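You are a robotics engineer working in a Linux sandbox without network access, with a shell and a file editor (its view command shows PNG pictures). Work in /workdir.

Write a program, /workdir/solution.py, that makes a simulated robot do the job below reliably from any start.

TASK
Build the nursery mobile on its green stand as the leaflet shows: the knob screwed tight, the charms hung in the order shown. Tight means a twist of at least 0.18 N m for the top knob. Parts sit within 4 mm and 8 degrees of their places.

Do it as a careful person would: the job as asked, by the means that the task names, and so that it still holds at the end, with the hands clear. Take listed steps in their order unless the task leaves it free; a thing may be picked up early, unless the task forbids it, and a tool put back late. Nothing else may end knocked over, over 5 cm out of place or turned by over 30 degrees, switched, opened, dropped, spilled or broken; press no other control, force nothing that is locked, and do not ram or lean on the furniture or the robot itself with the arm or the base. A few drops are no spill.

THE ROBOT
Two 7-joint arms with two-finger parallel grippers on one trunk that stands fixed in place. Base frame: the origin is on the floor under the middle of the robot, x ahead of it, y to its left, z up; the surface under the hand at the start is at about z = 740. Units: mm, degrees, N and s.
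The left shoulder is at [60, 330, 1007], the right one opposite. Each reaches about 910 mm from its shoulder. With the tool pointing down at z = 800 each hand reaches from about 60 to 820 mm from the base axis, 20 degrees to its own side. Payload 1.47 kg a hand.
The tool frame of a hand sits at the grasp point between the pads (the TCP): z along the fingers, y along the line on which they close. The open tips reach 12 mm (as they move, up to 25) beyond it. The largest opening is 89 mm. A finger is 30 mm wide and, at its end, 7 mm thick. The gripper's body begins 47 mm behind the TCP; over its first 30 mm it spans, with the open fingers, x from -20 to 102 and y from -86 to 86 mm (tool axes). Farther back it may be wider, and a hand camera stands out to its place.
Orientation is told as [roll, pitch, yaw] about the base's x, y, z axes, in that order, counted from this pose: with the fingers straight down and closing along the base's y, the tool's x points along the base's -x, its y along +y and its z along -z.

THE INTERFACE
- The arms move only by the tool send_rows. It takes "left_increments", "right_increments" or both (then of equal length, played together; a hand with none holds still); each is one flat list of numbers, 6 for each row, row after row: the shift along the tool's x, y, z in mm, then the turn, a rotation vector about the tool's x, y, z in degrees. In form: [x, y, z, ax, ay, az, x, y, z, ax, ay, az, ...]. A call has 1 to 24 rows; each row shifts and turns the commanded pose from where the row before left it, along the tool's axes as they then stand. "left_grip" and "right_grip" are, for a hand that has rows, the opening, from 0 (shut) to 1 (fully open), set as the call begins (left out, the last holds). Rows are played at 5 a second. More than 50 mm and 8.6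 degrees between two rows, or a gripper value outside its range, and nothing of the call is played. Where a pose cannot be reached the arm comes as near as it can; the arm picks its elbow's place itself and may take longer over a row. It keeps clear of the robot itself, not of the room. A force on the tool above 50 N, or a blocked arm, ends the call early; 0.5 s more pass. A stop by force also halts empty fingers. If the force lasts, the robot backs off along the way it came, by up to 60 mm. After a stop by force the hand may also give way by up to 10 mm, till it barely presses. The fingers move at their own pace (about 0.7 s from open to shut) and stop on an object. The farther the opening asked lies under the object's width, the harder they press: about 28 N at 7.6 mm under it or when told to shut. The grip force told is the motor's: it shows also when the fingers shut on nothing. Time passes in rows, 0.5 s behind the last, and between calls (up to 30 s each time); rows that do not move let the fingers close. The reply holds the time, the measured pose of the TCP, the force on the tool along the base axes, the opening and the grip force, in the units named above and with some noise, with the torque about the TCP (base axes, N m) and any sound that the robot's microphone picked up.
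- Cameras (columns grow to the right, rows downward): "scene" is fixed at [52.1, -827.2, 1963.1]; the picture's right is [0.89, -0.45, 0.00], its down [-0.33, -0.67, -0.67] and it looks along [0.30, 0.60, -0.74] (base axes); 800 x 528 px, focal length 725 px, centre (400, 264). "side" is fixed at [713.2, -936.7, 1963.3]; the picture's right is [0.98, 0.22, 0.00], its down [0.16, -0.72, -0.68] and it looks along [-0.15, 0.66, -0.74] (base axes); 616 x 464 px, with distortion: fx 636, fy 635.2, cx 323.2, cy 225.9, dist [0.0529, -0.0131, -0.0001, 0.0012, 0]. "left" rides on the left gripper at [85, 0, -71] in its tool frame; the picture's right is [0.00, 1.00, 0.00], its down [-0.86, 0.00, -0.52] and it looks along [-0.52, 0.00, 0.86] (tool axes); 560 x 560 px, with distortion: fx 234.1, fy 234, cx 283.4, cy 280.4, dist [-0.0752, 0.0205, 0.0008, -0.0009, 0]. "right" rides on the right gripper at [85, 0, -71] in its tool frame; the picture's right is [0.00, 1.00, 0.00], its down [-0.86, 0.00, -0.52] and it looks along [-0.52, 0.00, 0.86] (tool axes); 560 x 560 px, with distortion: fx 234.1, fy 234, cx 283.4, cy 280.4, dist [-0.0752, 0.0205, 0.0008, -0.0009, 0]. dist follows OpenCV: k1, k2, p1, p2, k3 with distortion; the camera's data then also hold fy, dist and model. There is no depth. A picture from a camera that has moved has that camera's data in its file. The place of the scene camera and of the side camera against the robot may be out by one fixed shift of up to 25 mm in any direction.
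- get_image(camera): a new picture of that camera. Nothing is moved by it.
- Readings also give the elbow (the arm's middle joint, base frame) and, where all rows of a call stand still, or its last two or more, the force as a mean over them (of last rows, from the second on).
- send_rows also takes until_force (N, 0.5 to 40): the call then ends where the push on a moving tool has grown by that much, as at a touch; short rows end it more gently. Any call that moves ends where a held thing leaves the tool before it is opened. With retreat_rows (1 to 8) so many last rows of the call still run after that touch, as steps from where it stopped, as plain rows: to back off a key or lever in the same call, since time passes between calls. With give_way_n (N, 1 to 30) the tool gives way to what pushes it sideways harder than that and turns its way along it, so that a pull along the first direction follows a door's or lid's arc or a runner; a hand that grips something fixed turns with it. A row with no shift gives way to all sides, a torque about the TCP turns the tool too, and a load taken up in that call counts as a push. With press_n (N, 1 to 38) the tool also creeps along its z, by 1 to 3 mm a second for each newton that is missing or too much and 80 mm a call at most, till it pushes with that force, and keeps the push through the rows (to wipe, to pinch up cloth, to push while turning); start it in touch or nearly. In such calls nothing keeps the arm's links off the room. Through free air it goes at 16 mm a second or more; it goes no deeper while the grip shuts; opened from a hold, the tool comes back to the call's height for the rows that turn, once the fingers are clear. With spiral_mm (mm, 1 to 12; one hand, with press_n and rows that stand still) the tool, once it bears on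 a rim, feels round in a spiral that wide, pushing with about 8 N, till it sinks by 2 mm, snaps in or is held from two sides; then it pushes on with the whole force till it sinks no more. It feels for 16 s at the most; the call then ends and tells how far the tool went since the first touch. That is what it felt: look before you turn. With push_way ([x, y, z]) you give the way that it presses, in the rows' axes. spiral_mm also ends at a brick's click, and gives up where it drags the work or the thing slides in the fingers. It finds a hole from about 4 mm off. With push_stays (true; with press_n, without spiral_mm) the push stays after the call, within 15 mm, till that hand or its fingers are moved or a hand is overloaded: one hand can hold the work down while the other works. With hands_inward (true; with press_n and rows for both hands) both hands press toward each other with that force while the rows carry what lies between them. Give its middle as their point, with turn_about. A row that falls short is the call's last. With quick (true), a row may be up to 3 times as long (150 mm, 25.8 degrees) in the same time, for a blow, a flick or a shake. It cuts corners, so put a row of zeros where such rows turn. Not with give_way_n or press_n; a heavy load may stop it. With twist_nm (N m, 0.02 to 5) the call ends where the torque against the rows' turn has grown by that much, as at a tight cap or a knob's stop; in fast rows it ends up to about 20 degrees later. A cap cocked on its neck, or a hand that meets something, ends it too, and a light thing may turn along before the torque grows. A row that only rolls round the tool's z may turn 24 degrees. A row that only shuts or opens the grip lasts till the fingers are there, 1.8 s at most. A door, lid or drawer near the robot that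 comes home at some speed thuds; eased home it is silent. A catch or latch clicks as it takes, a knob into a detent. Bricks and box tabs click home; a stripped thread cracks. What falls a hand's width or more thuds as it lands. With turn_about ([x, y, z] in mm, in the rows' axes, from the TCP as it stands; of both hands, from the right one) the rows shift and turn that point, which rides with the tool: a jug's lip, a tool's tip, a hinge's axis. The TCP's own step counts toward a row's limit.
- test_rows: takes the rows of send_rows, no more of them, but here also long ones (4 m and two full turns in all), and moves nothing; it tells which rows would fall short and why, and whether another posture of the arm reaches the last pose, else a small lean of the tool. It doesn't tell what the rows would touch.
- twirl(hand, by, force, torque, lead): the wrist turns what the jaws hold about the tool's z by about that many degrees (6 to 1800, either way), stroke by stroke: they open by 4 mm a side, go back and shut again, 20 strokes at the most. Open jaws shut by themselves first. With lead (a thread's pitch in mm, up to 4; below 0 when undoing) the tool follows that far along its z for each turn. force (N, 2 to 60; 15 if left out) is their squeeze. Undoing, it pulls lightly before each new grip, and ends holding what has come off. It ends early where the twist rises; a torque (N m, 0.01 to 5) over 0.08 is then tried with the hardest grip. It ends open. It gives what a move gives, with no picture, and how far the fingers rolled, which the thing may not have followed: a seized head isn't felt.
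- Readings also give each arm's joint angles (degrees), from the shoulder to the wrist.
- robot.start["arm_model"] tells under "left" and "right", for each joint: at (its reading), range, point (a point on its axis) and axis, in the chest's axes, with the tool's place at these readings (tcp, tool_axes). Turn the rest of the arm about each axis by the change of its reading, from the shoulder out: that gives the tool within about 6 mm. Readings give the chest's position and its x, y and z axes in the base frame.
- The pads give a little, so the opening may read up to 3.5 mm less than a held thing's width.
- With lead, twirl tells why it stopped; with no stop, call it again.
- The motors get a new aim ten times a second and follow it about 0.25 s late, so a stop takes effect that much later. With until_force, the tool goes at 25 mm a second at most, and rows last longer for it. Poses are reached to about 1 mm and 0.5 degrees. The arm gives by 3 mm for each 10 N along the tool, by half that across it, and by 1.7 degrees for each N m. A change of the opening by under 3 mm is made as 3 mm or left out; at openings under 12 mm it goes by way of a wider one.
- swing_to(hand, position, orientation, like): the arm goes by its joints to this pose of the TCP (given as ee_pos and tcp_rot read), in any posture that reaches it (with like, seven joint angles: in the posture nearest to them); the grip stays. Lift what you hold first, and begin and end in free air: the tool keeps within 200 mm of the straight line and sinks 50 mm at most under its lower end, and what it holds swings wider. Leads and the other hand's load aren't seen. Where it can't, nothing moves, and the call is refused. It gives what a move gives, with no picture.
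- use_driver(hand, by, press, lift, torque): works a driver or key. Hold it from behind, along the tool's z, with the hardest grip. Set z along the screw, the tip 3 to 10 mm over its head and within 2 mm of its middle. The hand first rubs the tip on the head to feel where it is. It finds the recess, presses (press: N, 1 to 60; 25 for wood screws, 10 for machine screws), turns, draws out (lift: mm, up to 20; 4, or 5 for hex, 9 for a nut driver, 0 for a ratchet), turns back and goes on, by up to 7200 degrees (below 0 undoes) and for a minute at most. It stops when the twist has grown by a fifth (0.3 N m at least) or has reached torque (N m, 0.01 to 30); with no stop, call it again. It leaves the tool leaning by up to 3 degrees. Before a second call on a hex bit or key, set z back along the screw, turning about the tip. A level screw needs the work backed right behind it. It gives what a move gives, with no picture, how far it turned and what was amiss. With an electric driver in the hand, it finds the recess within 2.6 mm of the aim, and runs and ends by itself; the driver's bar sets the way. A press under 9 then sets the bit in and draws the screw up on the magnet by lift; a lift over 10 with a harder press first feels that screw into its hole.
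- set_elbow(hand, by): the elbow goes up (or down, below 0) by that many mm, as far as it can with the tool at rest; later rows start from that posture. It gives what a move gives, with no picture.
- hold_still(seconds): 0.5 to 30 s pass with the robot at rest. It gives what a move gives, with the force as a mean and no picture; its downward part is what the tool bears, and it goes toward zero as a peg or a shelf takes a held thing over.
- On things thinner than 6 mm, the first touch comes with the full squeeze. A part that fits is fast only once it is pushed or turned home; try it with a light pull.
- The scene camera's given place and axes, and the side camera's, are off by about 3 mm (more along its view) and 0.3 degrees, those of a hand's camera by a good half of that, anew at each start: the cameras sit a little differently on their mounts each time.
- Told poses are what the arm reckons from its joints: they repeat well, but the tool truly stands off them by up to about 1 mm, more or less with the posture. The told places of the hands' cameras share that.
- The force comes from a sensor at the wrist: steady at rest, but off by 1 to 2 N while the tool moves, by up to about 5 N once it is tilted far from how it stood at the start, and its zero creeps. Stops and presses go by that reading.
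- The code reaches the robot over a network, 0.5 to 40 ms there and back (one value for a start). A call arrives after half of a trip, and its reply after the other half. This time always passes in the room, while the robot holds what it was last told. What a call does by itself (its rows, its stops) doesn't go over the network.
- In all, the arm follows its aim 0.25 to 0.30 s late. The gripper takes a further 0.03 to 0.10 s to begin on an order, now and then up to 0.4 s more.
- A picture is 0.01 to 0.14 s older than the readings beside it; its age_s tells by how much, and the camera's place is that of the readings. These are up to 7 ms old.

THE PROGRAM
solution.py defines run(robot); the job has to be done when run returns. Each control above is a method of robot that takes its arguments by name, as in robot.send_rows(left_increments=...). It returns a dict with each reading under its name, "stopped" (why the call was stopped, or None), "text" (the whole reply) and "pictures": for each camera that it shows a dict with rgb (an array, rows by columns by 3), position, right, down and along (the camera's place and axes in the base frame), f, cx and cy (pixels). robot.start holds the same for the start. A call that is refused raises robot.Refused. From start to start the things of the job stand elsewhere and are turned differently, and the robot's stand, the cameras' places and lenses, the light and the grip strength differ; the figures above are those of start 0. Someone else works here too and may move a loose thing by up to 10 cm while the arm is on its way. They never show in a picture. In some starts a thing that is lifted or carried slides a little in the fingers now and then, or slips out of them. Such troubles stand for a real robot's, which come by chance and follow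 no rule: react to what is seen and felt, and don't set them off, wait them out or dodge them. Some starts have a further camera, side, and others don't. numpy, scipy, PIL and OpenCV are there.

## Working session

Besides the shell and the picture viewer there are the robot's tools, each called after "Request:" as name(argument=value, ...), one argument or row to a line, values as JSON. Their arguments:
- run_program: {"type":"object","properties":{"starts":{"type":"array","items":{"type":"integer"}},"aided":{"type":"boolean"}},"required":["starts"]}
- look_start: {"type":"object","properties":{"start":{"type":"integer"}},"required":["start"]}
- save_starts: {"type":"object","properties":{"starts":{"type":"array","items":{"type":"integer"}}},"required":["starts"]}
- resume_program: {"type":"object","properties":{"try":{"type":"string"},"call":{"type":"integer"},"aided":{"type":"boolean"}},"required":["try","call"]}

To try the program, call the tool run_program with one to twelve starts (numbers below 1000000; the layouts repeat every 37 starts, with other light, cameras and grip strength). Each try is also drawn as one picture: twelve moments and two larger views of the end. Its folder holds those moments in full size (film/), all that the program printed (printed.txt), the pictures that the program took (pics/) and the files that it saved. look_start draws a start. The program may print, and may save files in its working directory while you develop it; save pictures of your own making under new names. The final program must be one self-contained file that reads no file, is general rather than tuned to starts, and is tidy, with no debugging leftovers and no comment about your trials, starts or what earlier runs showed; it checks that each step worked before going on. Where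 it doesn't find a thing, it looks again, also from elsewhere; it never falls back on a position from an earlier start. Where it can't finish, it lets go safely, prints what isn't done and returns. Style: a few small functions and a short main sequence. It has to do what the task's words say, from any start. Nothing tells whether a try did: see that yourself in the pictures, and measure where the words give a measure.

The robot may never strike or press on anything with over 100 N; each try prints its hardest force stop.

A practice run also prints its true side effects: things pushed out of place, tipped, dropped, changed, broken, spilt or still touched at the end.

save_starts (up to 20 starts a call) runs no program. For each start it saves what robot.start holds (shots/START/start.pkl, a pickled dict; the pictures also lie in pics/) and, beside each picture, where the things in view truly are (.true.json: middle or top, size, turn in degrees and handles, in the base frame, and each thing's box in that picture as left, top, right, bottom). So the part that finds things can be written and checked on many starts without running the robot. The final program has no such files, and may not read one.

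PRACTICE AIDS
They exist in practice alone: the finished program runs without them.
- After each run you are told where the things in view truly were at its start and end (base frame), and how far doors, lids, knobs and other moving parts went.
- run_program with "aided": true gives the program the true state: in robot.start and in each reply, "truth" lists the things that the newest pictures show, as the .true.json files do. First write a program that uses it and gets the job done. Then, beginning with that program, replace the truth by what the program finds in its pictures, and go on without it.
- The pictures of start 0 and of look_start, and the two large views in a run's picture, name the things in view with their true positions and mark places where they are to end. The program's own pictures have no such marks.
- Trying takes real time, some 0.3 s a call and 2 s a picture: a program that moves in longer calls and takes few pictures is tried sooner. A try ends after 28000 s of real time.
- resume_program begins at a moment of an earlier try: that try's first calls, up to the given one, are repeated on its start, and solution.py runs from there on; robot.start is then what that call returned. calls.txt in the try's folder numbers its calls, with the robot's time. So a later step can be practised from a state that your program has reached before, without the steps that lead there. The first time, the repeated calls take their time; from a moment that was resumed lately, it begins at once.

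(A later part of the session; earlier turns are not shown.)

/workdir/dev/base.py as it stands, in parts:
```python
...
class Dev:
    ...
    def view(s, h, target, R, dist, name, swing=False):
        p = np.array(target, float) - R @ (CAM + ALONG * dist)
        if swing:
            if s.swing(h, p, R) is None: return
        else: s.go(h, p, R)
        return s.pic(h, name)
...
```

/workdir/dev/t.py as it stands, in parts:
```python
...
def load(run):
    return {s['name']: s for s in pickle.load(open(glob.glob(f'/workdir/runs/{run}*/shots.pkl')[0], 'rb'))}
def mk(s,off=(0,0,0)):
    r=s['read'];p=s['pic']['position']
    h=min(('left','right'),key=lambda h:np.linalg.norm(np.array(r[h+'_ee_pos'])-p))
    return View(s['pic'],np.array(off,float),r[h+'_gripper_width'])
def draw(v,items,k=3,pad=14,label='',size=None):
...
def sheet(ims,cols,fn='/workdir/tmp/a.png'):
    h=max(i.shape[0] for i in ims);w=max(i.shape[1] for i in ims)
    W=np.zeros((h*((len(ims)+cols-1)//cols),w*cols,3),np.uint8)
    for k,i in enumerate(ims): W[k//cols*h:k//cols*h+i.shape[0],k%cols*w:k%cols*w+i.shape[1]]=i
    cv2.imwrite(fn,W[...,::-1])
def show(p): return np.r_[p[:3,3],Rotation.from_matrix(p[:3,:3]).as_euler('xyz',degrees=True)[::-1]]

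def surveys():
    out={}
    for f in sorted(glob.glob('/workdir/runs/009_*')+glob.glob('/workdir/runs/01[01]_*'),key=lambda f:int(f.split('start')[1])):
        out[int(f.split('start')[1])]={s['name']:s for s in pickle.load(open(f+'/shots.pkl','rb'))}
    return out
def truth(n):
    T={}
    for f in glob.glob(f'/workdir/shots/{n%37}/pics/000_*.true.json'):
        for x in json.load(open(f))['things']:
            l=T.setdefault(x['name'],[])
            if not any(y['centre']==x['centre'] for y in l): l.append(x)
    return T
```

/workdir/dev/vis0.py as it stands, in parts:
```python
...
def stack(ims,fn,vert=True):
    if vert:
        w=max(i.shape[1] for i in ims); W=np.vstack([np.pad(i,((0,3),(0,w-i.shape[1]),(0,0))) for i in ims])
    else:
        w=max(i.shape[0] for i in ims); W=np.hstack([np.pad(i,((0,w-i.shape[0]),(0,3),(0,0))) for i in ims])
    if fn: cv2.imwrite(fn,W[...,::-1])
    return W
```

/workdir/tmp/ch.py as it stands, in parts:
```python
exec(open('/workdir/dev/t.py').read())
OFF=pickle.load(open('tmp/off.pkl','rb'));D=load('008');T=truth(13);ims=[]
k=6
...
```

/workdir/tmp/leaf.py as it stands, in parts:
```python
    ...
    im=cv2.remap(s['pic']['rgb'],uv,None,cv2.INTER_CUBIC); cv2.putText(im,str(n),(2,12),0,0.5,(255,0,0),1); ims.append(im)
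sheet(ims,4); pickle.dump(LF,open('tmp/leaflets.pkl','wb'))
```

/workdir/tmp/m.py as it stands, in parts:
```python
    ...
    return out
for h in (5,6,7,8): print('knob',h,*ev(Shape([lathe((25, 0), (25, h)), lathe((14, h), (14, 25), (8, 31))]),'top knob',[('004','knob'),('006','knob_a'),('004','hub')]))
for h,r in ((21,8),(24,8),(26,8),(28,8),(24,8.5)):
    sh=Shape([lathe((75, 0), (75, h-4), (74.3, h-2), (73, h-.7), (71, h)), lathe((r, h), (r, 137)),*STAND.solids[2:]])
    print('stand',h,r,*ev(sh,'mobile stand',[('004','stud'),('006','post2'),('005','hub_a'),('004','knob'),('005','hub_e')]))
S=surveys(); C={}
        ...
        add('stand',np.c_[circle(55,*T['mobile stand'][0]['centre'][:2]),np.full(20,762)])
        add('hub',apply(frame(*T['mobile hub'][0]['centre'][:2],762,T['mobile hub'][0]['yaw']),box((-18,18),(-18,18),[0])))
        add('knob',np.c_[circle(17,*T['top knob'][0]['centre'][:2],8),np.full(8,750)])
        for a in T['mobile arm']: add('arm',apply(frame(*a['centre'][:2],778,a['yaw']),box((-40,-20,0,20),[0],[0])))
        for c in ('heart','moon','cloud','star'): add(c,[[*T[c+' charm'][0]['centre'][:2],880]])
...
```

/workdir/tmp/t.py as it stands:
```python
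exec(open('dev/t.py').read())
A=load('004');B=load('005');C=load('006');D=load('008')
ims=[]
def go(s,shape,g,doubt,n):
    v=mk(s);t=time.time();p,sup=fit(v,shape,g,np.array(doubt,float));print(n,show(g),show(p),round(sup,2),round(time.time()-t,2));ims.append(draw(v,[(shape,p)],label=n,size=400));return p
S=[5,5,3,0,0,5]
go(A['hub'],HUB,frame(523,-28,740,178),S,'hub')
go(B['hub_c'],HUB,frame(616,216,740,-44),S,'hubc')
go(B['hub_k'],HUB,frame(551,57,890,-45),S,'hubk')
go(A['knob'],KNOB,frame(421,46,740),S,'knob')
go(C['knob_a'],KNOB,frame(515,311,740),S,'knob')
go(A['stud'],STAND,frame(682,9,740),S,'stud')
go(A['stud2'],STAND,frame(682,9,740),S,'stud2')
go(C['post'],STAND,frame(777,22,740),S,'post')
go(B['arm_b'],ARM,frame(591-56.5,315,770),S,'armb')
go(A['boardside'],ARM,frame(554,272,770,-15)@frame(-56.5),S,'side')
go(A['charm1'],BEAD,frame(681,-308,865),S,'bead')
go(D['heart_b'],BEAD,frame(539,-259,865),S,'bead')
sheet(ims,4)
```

View /workdir/tmp/a.png

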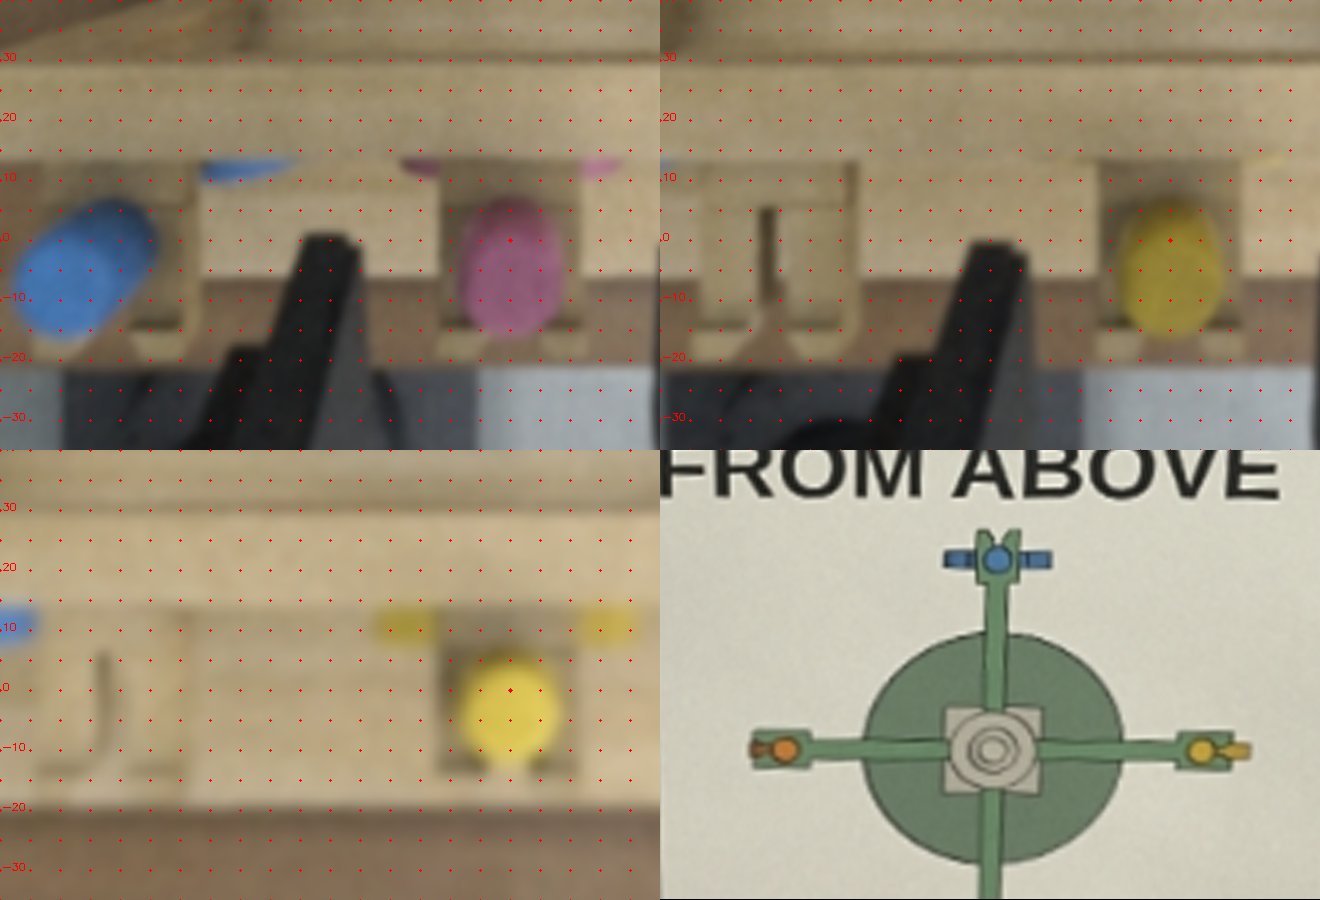

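```bash
cd /workdir; cat > dev/p1_geometry.py <<'E'
"""Builds the nursery mobile: hub on the post, four arms, top knob, four charms.

Things are found with the hand cameras: a colour template gives a first guess and the edges of a
3-D model refine it. Poses are 4 x 4 matrices in the base frame; units are mm, degrees and N.
"""
from itertools import product

import cv2
import numpy as np
from scipy.spatial import ConvexHull
from scipy.spatial.transform import Rotation

TABLE = 740.0
inv, norm = np.linalg.inv, np.linalg.norm


class Trouble(Exception):
    """A step did not work out."""


# ---------------------------------------------------------------- poses

def frame(x=0.0, y=0.0, z=0.0, yaw=0.0, pitch=0.0, roll=0.0):
    angles = np.radians([yaw, pitch, roll])
    (cy, cp, cr), (sy, sp, sr) = np.cos(angles), np.sin(angles)
    return np.array([[cy * cp, cy * sp * sr - sy * cr, cy * sp * cr + sy * sr, x],
                     [sy * cp, sy * sp * sr + cy * cr, sy * sp * cr - cy * sr, y],
                     [-sp, cp * sr, cp * cr, z], [0, 0, 0, 1]])


def tool(x, y, z, heading=0.0, lean=0.0):
    """Tool pose with the camera's side towards heading and the fingers leaning that way."""
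    return frame(x, y, z, heading, -lean, 180)


def apply(pose, points):
    return np.asarray(points, float) @ pose[:3, :3].T + pose[:3, 3]


def raised(pose, by):
    return frame(z=by) @ pose


def at_height(pose, z):
    return raised(pose, z - pose[2, 3])


def yaw_of(pose):
    """Heading of a frame, read from its y axis so that a pitch leaves it unchanged."""
    return np.degrees(np.arctan2(-pose[0, 1], pose[1, 1]))


def bearing(vector):
    return np.degrees(np.arctan2(vector[1], vector[0]))


def wrap(angle, period=360.0):
    return (angle + period / 2) % period - period / 2


def distance(a, b):
    return norm(a[:3, 3] - b[:3, 3])


def turn_between(a, b):
    """The turn from pose a to pose b as a rotation vector in a's axes."""
    return Rotation.from_matrix(a[:3, :3].T @ b[:3, :3]).as_rotvec(degrees=True)


def tilt_of(pose):
    return np.degrees(np.arccos(np.clip(pose[2, 2], -1, 1)))


def nudged(pose, change, axes):
    """The pose shifted and turned about its own origin by six numbers given in these axes."""
    new = pose.copy()
    new[:3, :3] = Rotation.from_rotvec(axes @ change[3:], degrees=True).as_matrix() @ pose[:3, :3]
    new[:3, 3] += axes @ change[:3]
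    return new


# ---------------------------------------------------------------- shapes

def box(xs, ys, zs):
    return np.array(list(product(xs, ys, zs)), float)


def circle(radius, x=0.0, y=0.0, count=20):
    a = np.arange(count) * 2 * np.pi / count
    return np.c_[x + radius * np.cos(a), y + radius * np.sin(a)]


def lathe(*profile):
    """Convex solid of revolution about z from (radius, height) pairs."""
    count = int(np.clip(2.5 * max(r for r, _ in profile), 16, 48))
    return np.vstack([np.c_[circle(r, count=count), np.full(count, z)] for r, z in profile])


def hull_edges(solid, spacing):
    """Rows of point, tangent and the two face normals, sampled along a solid's edges."""
    hull = ConvexHull(solid)
    normals = hull.equations[:, :3]
    rows = []
    for i, neighbours in enumerate(hull.neighbors):
        for k, j in enumerate(neighbours):
            if j > i and normals[i] @ normals[j] < 0.99999:
                a, b = solid[np.delete(hull.simplices[i], k)]
                count = max(1, round(norm(b - a) / spacing))
                rows += [np.r_[a + (b - a) * (s + 0.5) / count, (b - a) / norm(b - a), normals[i], normals[j]]
                         for s in range(count)]
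    return np.array(rows).reshape(-1, 4, 3)


class Shape:
    """A union of convex solids, with flat marks on it, sampled along its edges and inside."""

    def __init__(self, solids, marks=(), spacing=2.5):
        self.solids = list(solids)
        self.planes = [np.unique(ConvexHull(s).equations.round(5), axis=0) for s in self.solids]
        edges = [self.exposed(hull_edges(s, spacing), k) for k, s in enumerate(self.solids)]
        self.edges = np.vstack(edges + [hull_edges(m, spacing) for m in marks])
        self.skin = self.edges[::1 + len(self.edges) // 400, 0]
        corners = np.vstack(self.solids)
        grid = box(*np.linspace(corners.min(0), corners.max(0), 24).T)
        self.core = grid[self.gaps(grid) < -1.5][::3]

    def exposed(self, edges, own):
        """Drops the seams, where one of an edge's faces lies against another solid."""
        point, _, a, b = edges.transpose(1, 0, 2)
        buried = np.zeros(len(edges), bool)
        for k, planes in enumerate(self.planes):
            for probe in (point + 0.3 * a - 0.2 * b, point + 0.3 * b - 0.2 * a):
                buried |= (k != own) & (probe @ planes[:, :3].T + planes[:, 3] < 0).all(1)
        return edges[~buried]

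    def gaps(self, points):
        """About how far each point lies outside the shape."""
        return np.min([(points @ planes[:, :3].T + planes[:, 3]).max(1) for planes in self.planes], axis=0)

    def hides(self, points, eye, margin):
        """Which points are hidden from the eye by the solids, grown by margin."""
        hidden = np.zeros(len(points), bool)
        for planes in self.planes:
            start = points @ planes[:, :3].T + planes[:, 3] - margin
            rate = (eye - points) @ planes[:, :3].T
            crossing = -start / np.where(abs(rate) < 1e-9, 1e-9, rate)
            enters = np.where(rate < 0, crossing, 0).max(1).clip(0)
            leaves = np.where(rate >= 0, crossing, 1).min(1).clip(None, 1)
            hidden |= enters < leaves
        return hidden

    def outline(self, eye):
        """Points and tangents of the creases and contours that the eye sees."""
        point, tangent, a, b = self.edges.transpose(1, 0, 2)
        front_a, front_b = (((eye - point) * n).sum(1) > 0 for n in (a, b))
        keep = (front_a != front_b) | (front_a & ((a * b).sum(1) < 0.8))
        point, tangent = point[keep], tangent[keep]
        keep = ~self.hides(point, eye, -0.25)
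        return point[keep], tangent[keep]


def gap(shape, pose, others):
    """The least room between a placed shape and other (shape, pose) pairs."""
    least = np.inf
    for other, place in others:
        relative = inv(place) @ pose
        least = min(least, other.gaps(apply(relative, shape.skin)).min(),
                    shape.gaps(apply(inv(relative), other.skin)).min())
    return least

E
cat > dev/p2_parts.py <<'E'

# ---------------------------------------------------------------- the kit and the gripper

def hole(x, y, half):
    return box((x - half, x + half), (y - half, y + half), (21.95, 22.05))


def arm_solids():
    solids = [box((-7, 88), (-6, 6), (0, 8)), box((88, 96), (-12, 12), (0, 8)), box((-4, 4), (-4, 4), (-17, 0))]
    for s in (-1, 1):
        lip = [(114, 2.5 * s), (114, 12 * s), (120, 12 * s), (120, 6 * s)]
        solids += [box((96, 114), (2.5 * s, 12 * s), (0, 8)),
                   np.array([(x, y, z) for x, y in lip for z in (0, 11)], float)]
    return solids


def star_pieces():
    outer, inner = circle(29, count=10)[:, ::-1], circle(14.5, count=10)[:, ::-1]
    return [np.array([(0, 0), inner[k - 1], outer[k], inner[k + 1]]) + (0, -67) for k in range(0, 10, 2)]


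def moon_pieces():
    t = np.linspace(-1, 1, 11)
    outer = 25 * np.c_[np.cos(2.12 * t), np.sin(2.12 * t)] + (-6, -69)
    inner = 21.5 * np.c_[np.cos(1.46 * t), np.sin(1.46 * t)] + (-21.5, -69)
    return [np.r_[outer[k:k + 2], inner[k:k + 2]] for k in range(10)]


def charm_shape(pieces):
    """Bead, stem and the 8 mm plate, whose convex pieces are given as (y, z) outlines."""
    plate = [np.array([(x, y, z) for x in (-4, 4) for y, z in piece]) for piece in pieces]
    return Shape([*BEAD.solids, lathe((1.5, -46), (1.5, 0)), *plate])


def tip_reach(opening):
    """How far the fingertips stand beyond the TCP; the fingers swing on 55 mm links."""
    return np.sqrt(55 ** 2 - (opening / 2 - 8.5) ** 2) - 30


@lru_cache(maxsize=None)
def gripper(opening):
    """Fingers, knuckles, body with camera and wrist, in the tool frame."""
    tip, half = tip_reach(opening), opening / 2
    fingers = [box((-16, 16), (s * half, s * (half + 7)), (tip - 36, tip)) for s in (-1, 1)]
    knuckles = [box((-14, 14), (s * (half + 2), s * (half + 24)), (-47, tip - 30)) for s in (-1, 1)]
    body = [box((-20, 20), (-half - 42, half + 42), (-77, -47)), box((-40, 40), (-56, 56), (-250, -70)),
            box((40, 112), (-25, 25), (-120, -47))]
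    return Shape(fingers + knuckles + body, spacing=8)


def open_finger_edges():
    """The edges of the open fingers that stand out against the table, as thin wires."""
    edges = [((-12, 44.45, 10.2), (12, 44.45, 10.2)), ((-14, 44.45, -20), (-14, 44.45, 8)),
             ((16, 51.45, -3), (16, 51.45, 10)), ((16, 47, 11.3), (16, 50.5, 11.3))]
    speck = box(*[(-0.02, 0.02)] * 3)
    return Shape(np.r_[speck + a, speck + b] * (1, s, 1) for a, b in edges for s in (-1, 1))


STAND = Shape([lathe((75, 0), (75, 20), (74.3, 22), (73, 23.3), (71, 24)), lathe((8, 24), (8, 137)),
               lathe((8, 137), (13, 145), (13, 150)), lathe((5, 150), (5, 170), (4, 171)),
               lathe((4, 171), (4, 187.5), (3, 189))])
HUB = Shape([box((-28, 28), (-28, 28), (0, 22))], [hole(0, 0, 5.3)] + [hole(x, y, 4.3) for x, y in circle(18, count=4)])
ARM = Shape(arm_solids())
KNOB = Shape([lathe((25, 0), (25, 7)), lathe((14, 7), (14, 25), (8, 31))])
BEAD = Shape([lathe((6, 0), (7, 0.3), (7.7, 1), (8, 2), (8, 16), (7.7, 17), (7, 17.7), (6, 18))])
CHARMS = {'heart': charm_shape([np.r_[circle(14, y, -60), [(0, -93)]] for y in (-12, 12)]),
          'moon': charm_shape(moon_pieces()),
          'cloud': charm_shape([circle(16, 0, -61), circle(13, -17, -70),
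                                np.r_[circle(12, 18, -72), circle(12, -16, -72)]]),
          'star': charm_shape(star_pieces())}
LEAFLET = Shape([np.r_[box((0, 29), (-210, 210), [0]), box([29], (-210, 210), [40])],
                 np.r_[box((29, 193), (-210, 210), [0]), box([29], (-210, 210), [40]), box([193], (-210, 210), [265])]],
                spacing=10)
RACK = Shape([box((-55, 35), (-135, 135), (-125, -110)), box((15, 31), (-120, 120), (-110, 3)),
              box((-18, 15), (-111, 111), (-8, 3))], spacing=10)
BOARD = Shape([box((-75, 75), (-100, 100), (0, 30))], spacing=10)
WALL = Shape([box((0, 1200), (0, 100), (0, 800))], spacing=100)

# Colours as the logarithms of red and blue over green, counted from those of the table's wood.
COLOURS = {'wood': [(0, 0), (-0.06, -0.1)], 'green': [(-0.33, 0.17), (-0.42, 0.09)], 'white': [(-0.18, 0.24)],
           'heart': [(0.24, 0.46)], 'moon': [(0.16, -0.36)], 'cloud': [(-0.59, 0.6)], 'star': [(-0.07, -0.55)]}

E
sed -i 's/^from itertools import product/from functools import lru_cache\nfrom itertools import product/' dev/p1_geometry.py
cat > dev/p3_vision.py <<'E'

# ---------------------------------------------------------------- vision

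CAMERA = frame(85, 0, -71) @ frame(pitch=-31.13) @ frame(yaw=90)    # the hand camera in the tool frame


class View:
    """A hand camera's picture, its pose, and the things known to stand in front of it."""

    def __init__(self, picture, opening, offset=np.zeros(3), wood=None):
        self.eye = frame(*picture['position'])
        axes = np.array([picture['right'], picture['down'], picture['along']]).T
        self.eye[:3, :3] = Rotation.from_matrix(axes).as_matrix()
        self.tool = self.eye @ inv(CAMERA)
        self.eye[:3, 3] += self.tool[:3, :3] @ offset
        self.focal = np.array([picture['f'], picture.get('fy', picture['f'])])
        self.centre = np.array([picture['cx'], picture['cy']])
        self.distortion = picture.get('dist', np.zeros(5))
        self.rgb = cv2.GaussianBlur(picture['rgb'].astype(np.float32) / 255, (0, 0), 0.7)
        self.lab = cv2.cvtColor(self.rgb, cv2.COLOR_RGB2Lab)
        self.fingers = [(fingers_only(round(opening)), self.tool)]
        self.wood = self.table_colour() if wood is None else wood
        red, green, blue = np.moveaxis(np.log(self.rgb + 0.01) - self.wood, -1, 0)
        misfit = [np.min([np.hypot(red - green - r, blue - green - b) for r, b in shades], axis=0)
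                  for shades in COLOURS.values()]
        self.labels = np.where(green > -0.75, np.argmin(misfit, axis=0), -1)

    def project(self, points):
        local = (points - self.eye[:3, 3]) @ self.eye[:3, :3]
        x, y = np.moveaxis(local[..., :2] / np.maximum(local[..., 2:], 1e-3), -1, 0).clip(-3, 3)
        k1, k2, p1, p2, k3 = self.distortion
        r = x * x + y * y
        gain = 1 + r * (k1 + r * (k2 + r * k3))
        return np.stack([x * gain + 2 * p1 * x * y + p2 * (r + 2 * x * x),
                         y * gain + p1 * (r + 2 * y * y) + 2 * p2 * x * y], -1) * self.focal + self.centre

    def shows(self, points, covers=()):
        """Which points lie in the picture, above the gripper's body and behind nothing known."""
        u, v = self.project(points).T
        seen = (u > 6) & (u < self.rgb.shape[1] - 6) & (v > 6) & (v < self.centre[1] + 0.66 * self.focal[1])
        for shape, pose in [*self.fingers, *covers]:
            back = inv(pose)
            seen[seen] = ~shape.hides(apply(back, points[seen]), apply(back, self.eye[:3, 3]), 1.0)
        return seen

    def pixels(self, image, points):
        u, v = self.project(points).round().astype(int).T
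        return image[v.clip(0, len(image) - 1), u.clip(0, image.shape[1] - 1)]

    def table_colour(self):
        points = box(np.arange(500, 700, 5), np.arange(-500, 500, 5), [TABLE])
        return np.log(np.median(self.pixels(self.rgb, points[self.shows(points)]), axis=0) + 0.01)

    def coloured(self, points, colour, covers=()):
        """Which points are seen in this colour."""
        match = self.pixels(self.labels, points) == list(COLOURS).index(colour)
        match[match] = self.shows(points[match], covers)
        return match

    def edge_offsets(self, points, tangents, spread):
        """For model edge samples: pixel normals, offsets to the picture's edges and their contrast."""
        pixel = self.project(points)
        along = self.project(points + 0.5 * tangents) - pixel
        along /= norm(along, axis=1, keepdims=True) + 1e-9
        normal = along[:, ::-1] * (1, -1)
        steps = np.arange(-2 * spread - 2, 2 * spread + 2.1, 0.5)
        profile = 0
        for side in (-1, 0, 1):
            grid = ((pixel + side * along)[:, None] + steps[:, None] * normal[:, None]).astype(np.float32)
            profile = profile + cv2.remap(self.lab, grid, None, cv2.INTER_CUBIC) / 3
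        slope = norm(profile[:, 3:] - profile[:, :-3], axis=2) / 1.5
        before, middle, after = slope[:, :-2], slope[:, 1:-1], slope[:, 2:]
        where = steps[1:-4] + 0.75 + 0.25 * (before - after) / np.minimum(before - 2 * middle + after, -1e-6)
        merit = ((middle >= before) & (middle > after)) * np.tanh(middle / 6) * np.exp(-(where / spread) ** 2 / 2)
        best = np.arange(len(points)), merit.argmax(1)
        return normal, where[best].clip(-20, 20), middle[best] * (merit[best] > 0)


def fit(view, shape, guess, doubt, axes=np.eye(3), covers=(), spread=4.0):
    """Moves a shape from a guess, doubted by six deviations, onto the picture's edges.

    Returns the pose and the share of its visible edges that the picture bears out.
    """
    change, support = np.zeros(6), 0.0
    stiffness = np.diag(1 / np.maximum(doubt, 1e-3) ** 2)
    for step, width in enumerate(np.geomspace(spread, 1.0, 9)):
        pose = nudged(guess, change, axes)
        if step % 3 == 0:
            points, tangents = shape.outline(apply(inv(pose), view.eye[:3, 3]))
            seen = view.shows(apply(pose, points), covers)
            if seen.sum() < max(10, 0.25 * len(points)):
                return guess, 0.0
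            points, tangents = points[seen], tangents[seen]
        world = apply(pose, points)
        normal, offset, contrast = view.edge_offsets(world, tangents @ pose[:3, :3].T, width)
        pixel = view.project(world)
        slopes = np.array([((view.project(apply(nudged(guess, change + d, axes), points)) - pixel) * normal).sum(1)
                           for d in 0.1 * np.eye(6)]) * 10
        weight = np.tanh(contrast / 6) / (1 + (offset / width * 2) ** 2) * 300 / max(len(points), 40)
        change += np.linalg.solve(slopes * weight @ slopes.T + stiffness, slopes @ (weight * offset) - stiffness @ change)
        support = np.mean((contrast > 1.5) & (abs(offset) < 1.0))
    return nudged(guess, change, axes), support


def match(view, shape, colour, guess, doubt, axes=np.eye(3), covers=(), spread=4.0):
    """Fits a shape and scores it from 0 to 1 by its edges and its colour; returns (score, pose)."""
    pose, support = fit(view, shape, guess, doubt, axes, covers, spread)
    core = apply(pose, shape.core)
    share = view.coloured(core, colour, covers).sum() / max(view.shows(core, covers).sum(), 1)
    return support * min(1.0, share / 0.8), pose


def guesses(view, shape, colour, rests, area, covers=(), count=3, cell=2.5):
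    """Poses where the outline of a shape, in one of its rests, best matches a patch of its colour.

    The rests are poses over the origin at one height; area is (x0, x1, y0, y1).
    """
    height = apply(rests[0], shape.solids[0])[:, 2].mean()
    xs, ys = np.arange(area[0], area[1], cell), np.arange(area[2], area[3], cell)
    patch = view.coloured(box(xs, ys, [height]), colour, covers).reshape(len(xs), len(ys)).astype(np.float32)
    scores = []
    for rest in rests:
        solids = [s for s in (apply(rest, s) for s in shape.solids) if abs(s[:, 2].mean() - height) < 25]
        half = int(max(abs(s[:, :2]).max() for s in solids) / cell) + 6
        inside = np.zeros((2 * half + 1, 2 * half + 1), np.uint8)
        for solid in solids:
            cv2.fillConvexPoly(inside, cv2.convexHull((solid[:, 1::-1] / cell + half).round().astype(np.int32)), 1)
        around = cv2.dilate(inside, np.ones((9, 9), np.uint8)) - inside
        kernel = inside / inside.sum() - around / around.sum()
        scores.append(cv2.filter2D(patch, -1, kernel, borderType=cv2.BORDER_CONSTANT))
    best, which = np.max(scores, axis=0), np.argmax(scores, axis=0)
    poses = []
    while len(poses) < count and best.max() > 0.2:
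        i, j = np.unravel_index(best.argmax(), best.shape)
        poses.append(frame(xs[i], ys[j]) @ rests[which[i, j]])
        best[np.hypot(xs[:, None] - xs[i], ys - ys[j]) < 16] = 0
    return poses

E
python - <<'E'
s=open('/workdir/dev/p2_parts.py').read()
a=s.index('@lru_cache'); b=s.index('def open_finger_edges')
s=s[:a]+'''@lru_cache(maxsize=None)
def fingers_only(opening):
    tip, half = tip_reach(opening), opening / 2
    return Shape([box((-16, 16), (s * half, s * (half + 7)), (tip - 36, tip)) for s in (-1, 1)]
                 + [box((-14, 14), (s * (half + 2), s * (half + 24)), (-47, tip - 30)) for s in (-1, 1)], spacing=8)


@lru_cache(maxsize=None)
def gripper(opening):
    """Fingers, body, wrist and camera in the tool frame."""
    half = opening / 2 + 42
    return Shape([*fingers_only(opening).solids, box((-20, 20), (-half, half), (-77, -47)),
                  box((-40, 40), (-56, 56), (-250, -70)), box((40, 112), (-25, 25), (-120, -47))], spacing=8)


'''+s[b:]
open('/workdir/dev/p2_parts.py','w').write(s)
s=open('/workdir/dev/t.py').read()
s=s.replace("return View(s['pic'],np.array(off,float),r[h+'_gripper_width'])","return View(s['pic'],r[h+'_gripper_width'],np.array(off,float),wood)").replace("def mk(s,off=(0,0,0)):","def mk(s,off=(0,0,0),wood=None):").replace("p[1-4]_","p[1-3]_")
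open('/workdir/dev/t.py','w').write(s)
E
cat > tmp/sv.py <<'E'
import time; t0=time.time()
exec(open('/workdir/dev/t.py').read()); print('import',time.time()-t0)
OFF=pickle.load(open('tmp/off.pkl','rb'));LF=pickle.load(open('tmp/leaflets.pkl','rb'))
S=surveys(); FLAT=[10,10,0,0,0,10]
def turned(z,yaws): return [frame(z=z,yaw=a) for a in yaws]
for n,sh in S.items():
    t0=time.time();T=truth(n)
    w=mk(sh['M']).wood
    V=[mk(sh[k],OFF[n][k=='R'],None if k=='R' else w) for k in ('L','M','R','leaf')]
    xs,ys=np.arange(250,900,5.),np.arange(-600,900,5.)
    wood=np.any([v.coloured(box(xs,ys,[TABLE]),'wood') for v in V],axis=0).reshape(len(xs),-1)
    front=xs[wood.sum(1)>0.4*wood.sum(1).max()][0]; left=ys[wood.sum(0)>20][-1]
    def find(shape,colour,rests,area,covers,count=2,cell=2.5):
        return sorted([match(v,shape,colour,g,FLAT,covers=covers) for v in V for g in guesses(v,shape,colour,rests,area,covers,count,cell)],key=lambda m:-m[0])
    def rep(ms,truths):
        good=[m for m in ms if min(norm(m[1][:2,3]-t) for t in truths)<12]; bad=[m[0] for m in ms if not any(m is g for g in good)]
        per=[max([(m[0],norm(m[1][:2,3]-t)) for m in good if norm(m[1][:2,3]-t)<12],default=(0,99)) for t in truths]
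        return '%.2f/%.2f e%.0f'%(min(p[0] for p in per),max(bad,default=0),max(p[1] for p in per))
    lf=find(LEAFLET,'white',turned(TABLE,range(-20,21,4)),(650,1000,-200,left),[],1,5)
    x,y,a=LF[n]; out=[rep(lf,[apply(frame(x,y,0,a+90),[-96.5,0,0])[:2]])]
    cov=[(LEAFLET,lf[0][1])]; area=(front-20,900,-600,left)
    out.append(rep(find(STAND,'green',turned(TABLE,[0]),area,cov,1),[T['mobile stand'][0]['centre'][:2]]))
    out.append(rep(find(HUB,'white',turned(TABLE,range(0,90,10)),area,cov),[T['mobile hub'][0]['centre'][:2]]))
    out.append(rep(find(KNOB,'white',turned(TABLE,[0]),area,cov),[T['top knob'][0]['centre'][:2]]))
    out.append(rep(find(ARM,'green',turned(770,range(-48,49,6)),area,cov,6),[apply(frame(*a['centre'],a['yaw']),[-56.5,0,0])[:2] for a in T['mobile arm']]))
    for c in CHARMS: out.append(rep(find(BEAD,c,turned(865,[0]),area,cov,3),[T[c+' charm'][0]['centre'][:2]]))
    print(n,front,left,' | '.join(out),'%.1fs'%(time.time()-t0))
E
python tmp/sv.py
```

```text
import 0.6494162082672119
0 355.0 625.0 0.83/0.20 e4 | 0.94/0.00 e2 | 0.97/0.44 e1 | 0.87/0.48 e1 | 0.92/0.68 e1 | 1.00/0.81 e1 | 0.94/0.62 e1 | 1.00/0.79 e1 | 0.97/0.56 e1 3.3s
1 355.0 625.0 0.00/0.34 e99 | 0.96/0.00 e1 | 0.96/0.37 e1 | 0.92/0.40 e0 | 0.94/0.61 e1 | 1.00/0.63 e1 | 0.91/0.70 e1 | 0.00/0.57 e99 | 1.00/0.33 e1 3.3s
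2 355.0 625.0 0.00/0.33 e99 | 0.93/0.00 e2 | 1.00/0.30 e1 | 0.79/0.39 e0 | 0.94/0.64 e1 | 1.00/0.61 e1 | 0.48/0.62 e2 | 1.00/0.39 e1 | 1.00/0.58 e1 3.2s
3 355.0 580.0 0.00/0.21 e99 | 0.99/0.00 e2 | 0.76/0.40 e2 | 0.87/0.42 e3 | 0.95/0.69 e2 | 1.00/0.66 e3 | 0.92/0.71 e1 | 1.00/0.56 e3 | 0.81/0.62 e2 3.2s
4 405.0 625.0 0.00/0.39 e99 | 1.00/0.00 e4 | 0.97/0.33 e2 | 0.95/0.34 e0 | 0.93/0.74 e1 | 1.00/0.84 e3 | 0.81/0.63 e1 | 1.00/0.75 e3 | 1.00/0.27 e3 3.0s
5 355.0 725.0 0.00/0.35 e99 | 0.99/0.00 e1 | 0.88/0.38 e1 | 0.80/0.44 e3 | 0.91/0.74 e3 | 1.00/0.80 e1 | 0.97/0.58 e2 | 1.00/0.80 e1 | 0.97/0.44 e2 3.4s
6 355.0 575.0 0.00/0.45 e99 | 0.98/0.09 e4 | 0.90/0.48 e0 | 0.88/0.44 e1 | 0.95/0.62 e7 | 1.00/0.65 e2 | 0.91/0.43 e0 | 1.00/0.74 e2 | 1.00/0.60 e2 3.1s
7 405.0 680.0 0.87/0.35 e7 | 0.97/0.14 e0 | 0.96/0.21 e2 | 0.90/0.41 e1 | 0.95/0.59 e2 | 1.00/0.69 e2 | 1.00/0.48 e2 | 1.00/0.60 e2 | 1.00/0.55 e1 3.1s
8 355.0 530.0 0.00/0.34 e99 | 0.95/0.30 e1 | 0.98/0.40 e1 | 0.89/0.50 e1 | 0.90/0.62 e2 | 0.75/0.77 e1 | 1.00/0.55 e1 | 1.00/0.77 e1 | 0.76/0.73 e0 3.0s
9 405.0 625.0 0.94/0.23 e7 | 0.99/0.09 e1 | 0.98/0.23 e0 | 0.90/0.51 e2 | 0.96/0.67 e3 | 1.00/0.56 e2 | 1.00/0.35 e1 | 1.00/0.69 e2 | 1.00/0.48 e3 3.0s
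10 455.0 680.0 0.83/0.23 e9 | 0.96/0.00 e1 | 0.98/0.32 e3 | 0.84/0.53 e2 | 0.88/0.74 e2 | 1.00/0.66 e2 | 0.94/0.75 e1 | 1.00/0.69 e2 | 1.00/0.14 e2 2.9s
11 405.0 580.0 0.94/0.26 e5 | 0.96/0.30 e1 | 0.97/0.27 e1 | 0.87/0.44 e1 | 0.94/0.61 e2 | 1.00/0.67 e1 | 1.00/0.84 e1 | 1.00/0.66 e1 | 0.89/0.65 e0 2.9s
12 350.0 675.0 0.98/0.12 e3 | 1.00/0.10 e2 | 0.97/0.38 e1 | 0.86/0.39 e2 | 0.97/0.64 e2 | 1.00/0.72 e1 | 0.81/0.63 e1 | 1.00/0.76 e2 | 1.00/0.68 e0 3.3s
13 455.0 575.0 0.43/0.00 e4 | 1.00/0.00 e2 | 1.00/0.25 e2 | 0.93/0.48 e1 | 0.95/0.65 e3 | 1.00/0.75 e2 | 0.88/0.38 e0 | 1.00/0.52 e2 | 0.97/0.00 e1 2.6s
14 455.0 680.0 0.85/0.46 e5 | 1.00/0.00 e5 | 0.97/0.49 e1 | 0.91/0.39 e5 | 0.97/0.74 e2 | 1.00/0.56 e2 | 1.00/0.81 e1 | 1.00/0.56 e3 | 1.00/0.53 e1 2.9s
15 405.0 730.0 0.44/0.24 e7 | 1.00/0.00 e4 | 0.97/0.37 e1 | 0.88/0.38 e2 | 0.83/0.60 e2 | 1.00/0.53 e1 | 1.00/0.41 e1 | 1.00/0.52 e2 | 1.00/0.32 e2 3.0s
16 455.0 575.0 0.97/0.35 e4 | 0.99/0.00 e3 | 0.97/0.59 e1 | 0.99/0.54 e0 | 0.95/0.66 e2 | 1.00/0.66 e1 | 1.00/0.44 e1 | 1.00/0.59 e1 | 0.75/0.44 e1 2.7s
17 455.0 675.0 0.40/0.73 e11 | 0.98/0.14 e3 | 0.97/0.28 e0 | 0.80/0.43 e2 | 0.97/0.70 e3 | 1.00/0.67 e1 | 1.00/0.52 e1 | 1.00/0.52 e2 | 1.00/0.58 e2 2.9s
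18 455.0 725.0 0.00/0.24 e99 | 0.98/0.00 e1 | 1.00/0.37 e1 | 0.89/0.42 e1 | 0.76/0.68 e1 | 1.00/0.65 e1 | 0.94/0.22 e1 | 1.00/0.59 e1 | 0.97/0.34 e1 2.8s
19 355.0 580.0 1.00/0.33 e4 | 0.93/0.14 e1 | 0.93/0.39 e2 | 1.00/0.47 e1 | 0.93/0.74 e3 | 0.97/0.75 e0 | 0.94/0.61 e0 | 1.00/0.62 e0 | 0.89/0.47 e1 3.0s
20 405.0 630.0 0.94/0.44 e5 | 1.00/0.17 e1 | 0.91/0.31 e1 | 0.75/0.45 e1 | 0.95/0.67 e1 | 0.97/0.59 e1 | 1.00/0.56 e2 | 1.00/0.54 e1 | 0.88/0.25 e2 2.8s
21 405.0 680.0 0.90/0.27 e8 | 0.96/0.11 e2 | 1.00/0.34 e2 | 0.92/0.40 e1 | 0.95/0.71 e3 | 1.00/0.69 e3 | 0.92/0.76 e1 | 1.00/0.53 e2 | 0.92/0.49 e1 3.1s
22 450.0 575.0 0.87/0.13 e10 | 0.99/0.08 e2 | 0.90/0.46 e0 | 0.91/0.44 e1 | 0.97/0.69 e1 | 1.00/0.68 e2 | 0.89/0.73 e1 | 1.00/0.74 e3 | 0.97/0.67 e1 2.7s
23 405.0 580.0 0.98/0.40 e4 | 0.93/0.18 e1 | 0.99/0.33 e1 | 0.90/0.39 e1 | 0.81/0.66 e1 | 0.94/0.63 e1 | 1.00/0.78 e1 | 1.00/0.62 e1 | 0.71/0.40 e0 2.7s
24 455.0 675.0 0.00/0.61 e99 | 1.00/0.09 e4 | 1.00/0.36 e1 | 0.94/0.41 e0 | 0.79/0.71 e1 | 1.00/0.87 e2 | 0.91/0.29 e1 | 1.00/0.48 e2 | 1.00/0.58 e2 2.8s
25 455.0 625.0 0.88/0.34 e3 | 1.00/0.00 e2 | 0.99/0.45 e1 | 0.98/0.43 e2 | 0.91/0.70 e2 | 1.00/0.67 e1 | 0.94/0.33 e2 | 1.00/0.88 e2 | 0.92/0.56 e2 2.9s
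26 405.0 730.0 0.62/0.31 e5 | 0.97/0.00 e1 | 0.96/0.40 e1 | 0.81/0.44 e0 | 0.96/0.67 e1 | 1.00/0.59 e1 | 1.00/0.56 e1 | 1.00/0.65 e2 | 1.00/0.56 e1 3.2s
27 355.0 625.0 0.00/0.49 e99 | 1.00/0.21 e5 | 1.00/0.39 e3 | 0.85/0.37 e1 | 0.94/0.72 e1 | 1.00/0.70 e2 | 0.84/0.45 e1 | 1.00/0.67 e2 | 1.00/0.32 e1 3.3s
28 355.0 530.0 0.00/0.39 e99 | 0.94/0.14 e2 | 0.91/0.36 e1 | 0.87/0.41 e1 | 0.93/0.73 e3 | 0.88/0.58 e1 | 0.97/0.32 e1 | 1.00/0.55 e1 | 0.69/0.41 e1 3.0s
29 455.0 580.0 0.00/0.27 e99 | 1.00/0.20 e2 | 0.79/0.28 e3 | 0.89/0.44 e3 | 0.93/0.68 e4 | 0.91/0.65 e1 | 1.00/0.24 e1 | 1.00/0.33 e2 | 0.72/0.36 e2 2.6s
30 405.0 580.0 0.88/0.21 e5 | 0.98/0.00 e2 | 0.99/0.44 e0 | 0.87/0.47 e1 | 0.92/0.63 e1 | 1.00/0.60 e1 | 0.78/0.68 e2 | 1.00/0.85 e2 | 0.97/0.55 e1 2.9s
31 505.0 675.0 0.40/0.00 e7 | 1.00/0.00 e4 | 0.94/0.20 e0 | 0.82/0.38 e1 | 0.94/0.61 e1 | 1.00/0.68 e2 | 0.97/0.61 e1 | 1.00/1.00 e2 | 0.97/0.82 e1 2.8s
32 405.0 580.0 0.73/0.22 e6 | 1.00/0.00 e4 | 0.99/0.29 e3 | 0.92/0.23 e4 | 0.93/0.69 e3 | 0.97/0.70 e1 | 0.88/0.56 e0 | 1.00/0.56 e3 | 0.82/0.62 e1 2.9s
33 405.0 530.0 0.90/0.13 e4 | 0.93/0.00 e2 | 0.96/0.35 e1 | 0.90/0.46 e2 | 0.84/0.76 e2 | 1.00/0.47 e1 | 1.00/0.70 e2 | 1.00/0.54 e1 | 0.81/0.28 e1 2.8s
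34 305.0 725.0 0.00/0.29 e99 | 0.93/0.12 e1 | 0.92/0.28 e2 | 0.84/0.45 e1 | 0.78/0.69 e2 | 1.00/0.67 e1 | 1.00/0.34 e1 | 1.00/0.62 e1 | 1.00/0.50 e2 3.6s
36 305.0 725.0 0.77/0.38 e1 | 0.93/0.00 e1 | 0.99/0.53 e0 | 0.87/0.45 e1 | 0.93/0.68 e2 | 1.00/0.61 e0 | 1.00/0.54 e1 | 1.00/0.58 e1 | 1.00/0.31 e2 3.3s
```

```bash
cd /workdir; cat > tmp/m.py <<'E'
exec(open('/workdir/dev/t.py').read())
OFF=pickle.load(open('tmp/off.pkl','rb'));LF=pickle.load(open('tmp/leaflets.pkl','rb'))
S=surveys();ims=[]
for n,k in ((1,'L'),(6,'M'),(24,'leaf'),(34,'leaf')):
    v=mk(S[n][k],OFF[n][0],mk(S[n]['M']).wood); x,y,a=LF[n]; P=frame(x,y,740,a+90)@frame(-96.5)
    g=guesses(v,LEAFLET,'white',[frame(z=740,yaw=a) for a in range(-20,21,4)],(650,1000,-200,700),[],1,5)
    print(show(P),[show(q) for q in g])
    ims.append(draw(v,[(LEAFLET,P)],size=600))
sheet(ims,2)
E
python tmp/m.py
```

```text
[824.63 346.95 740.     3.     0.     0.  ] [array([965., 485., 740.,   0.,   0.,   0.])]
[769.44 124.57 740.     8.     0.     0.  ] [array([965., 325., 740.,   0.,   0.,   0.])]
[815.56 366.63 740.     2.     0.     0.  ] [array([965., 320., 740.,   0.,   0.,   0.])]
[714.03 279.91 740.     6.     0.     0.  ] [array([965., 140., 740.,   0.,   0.,   0.])]
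```

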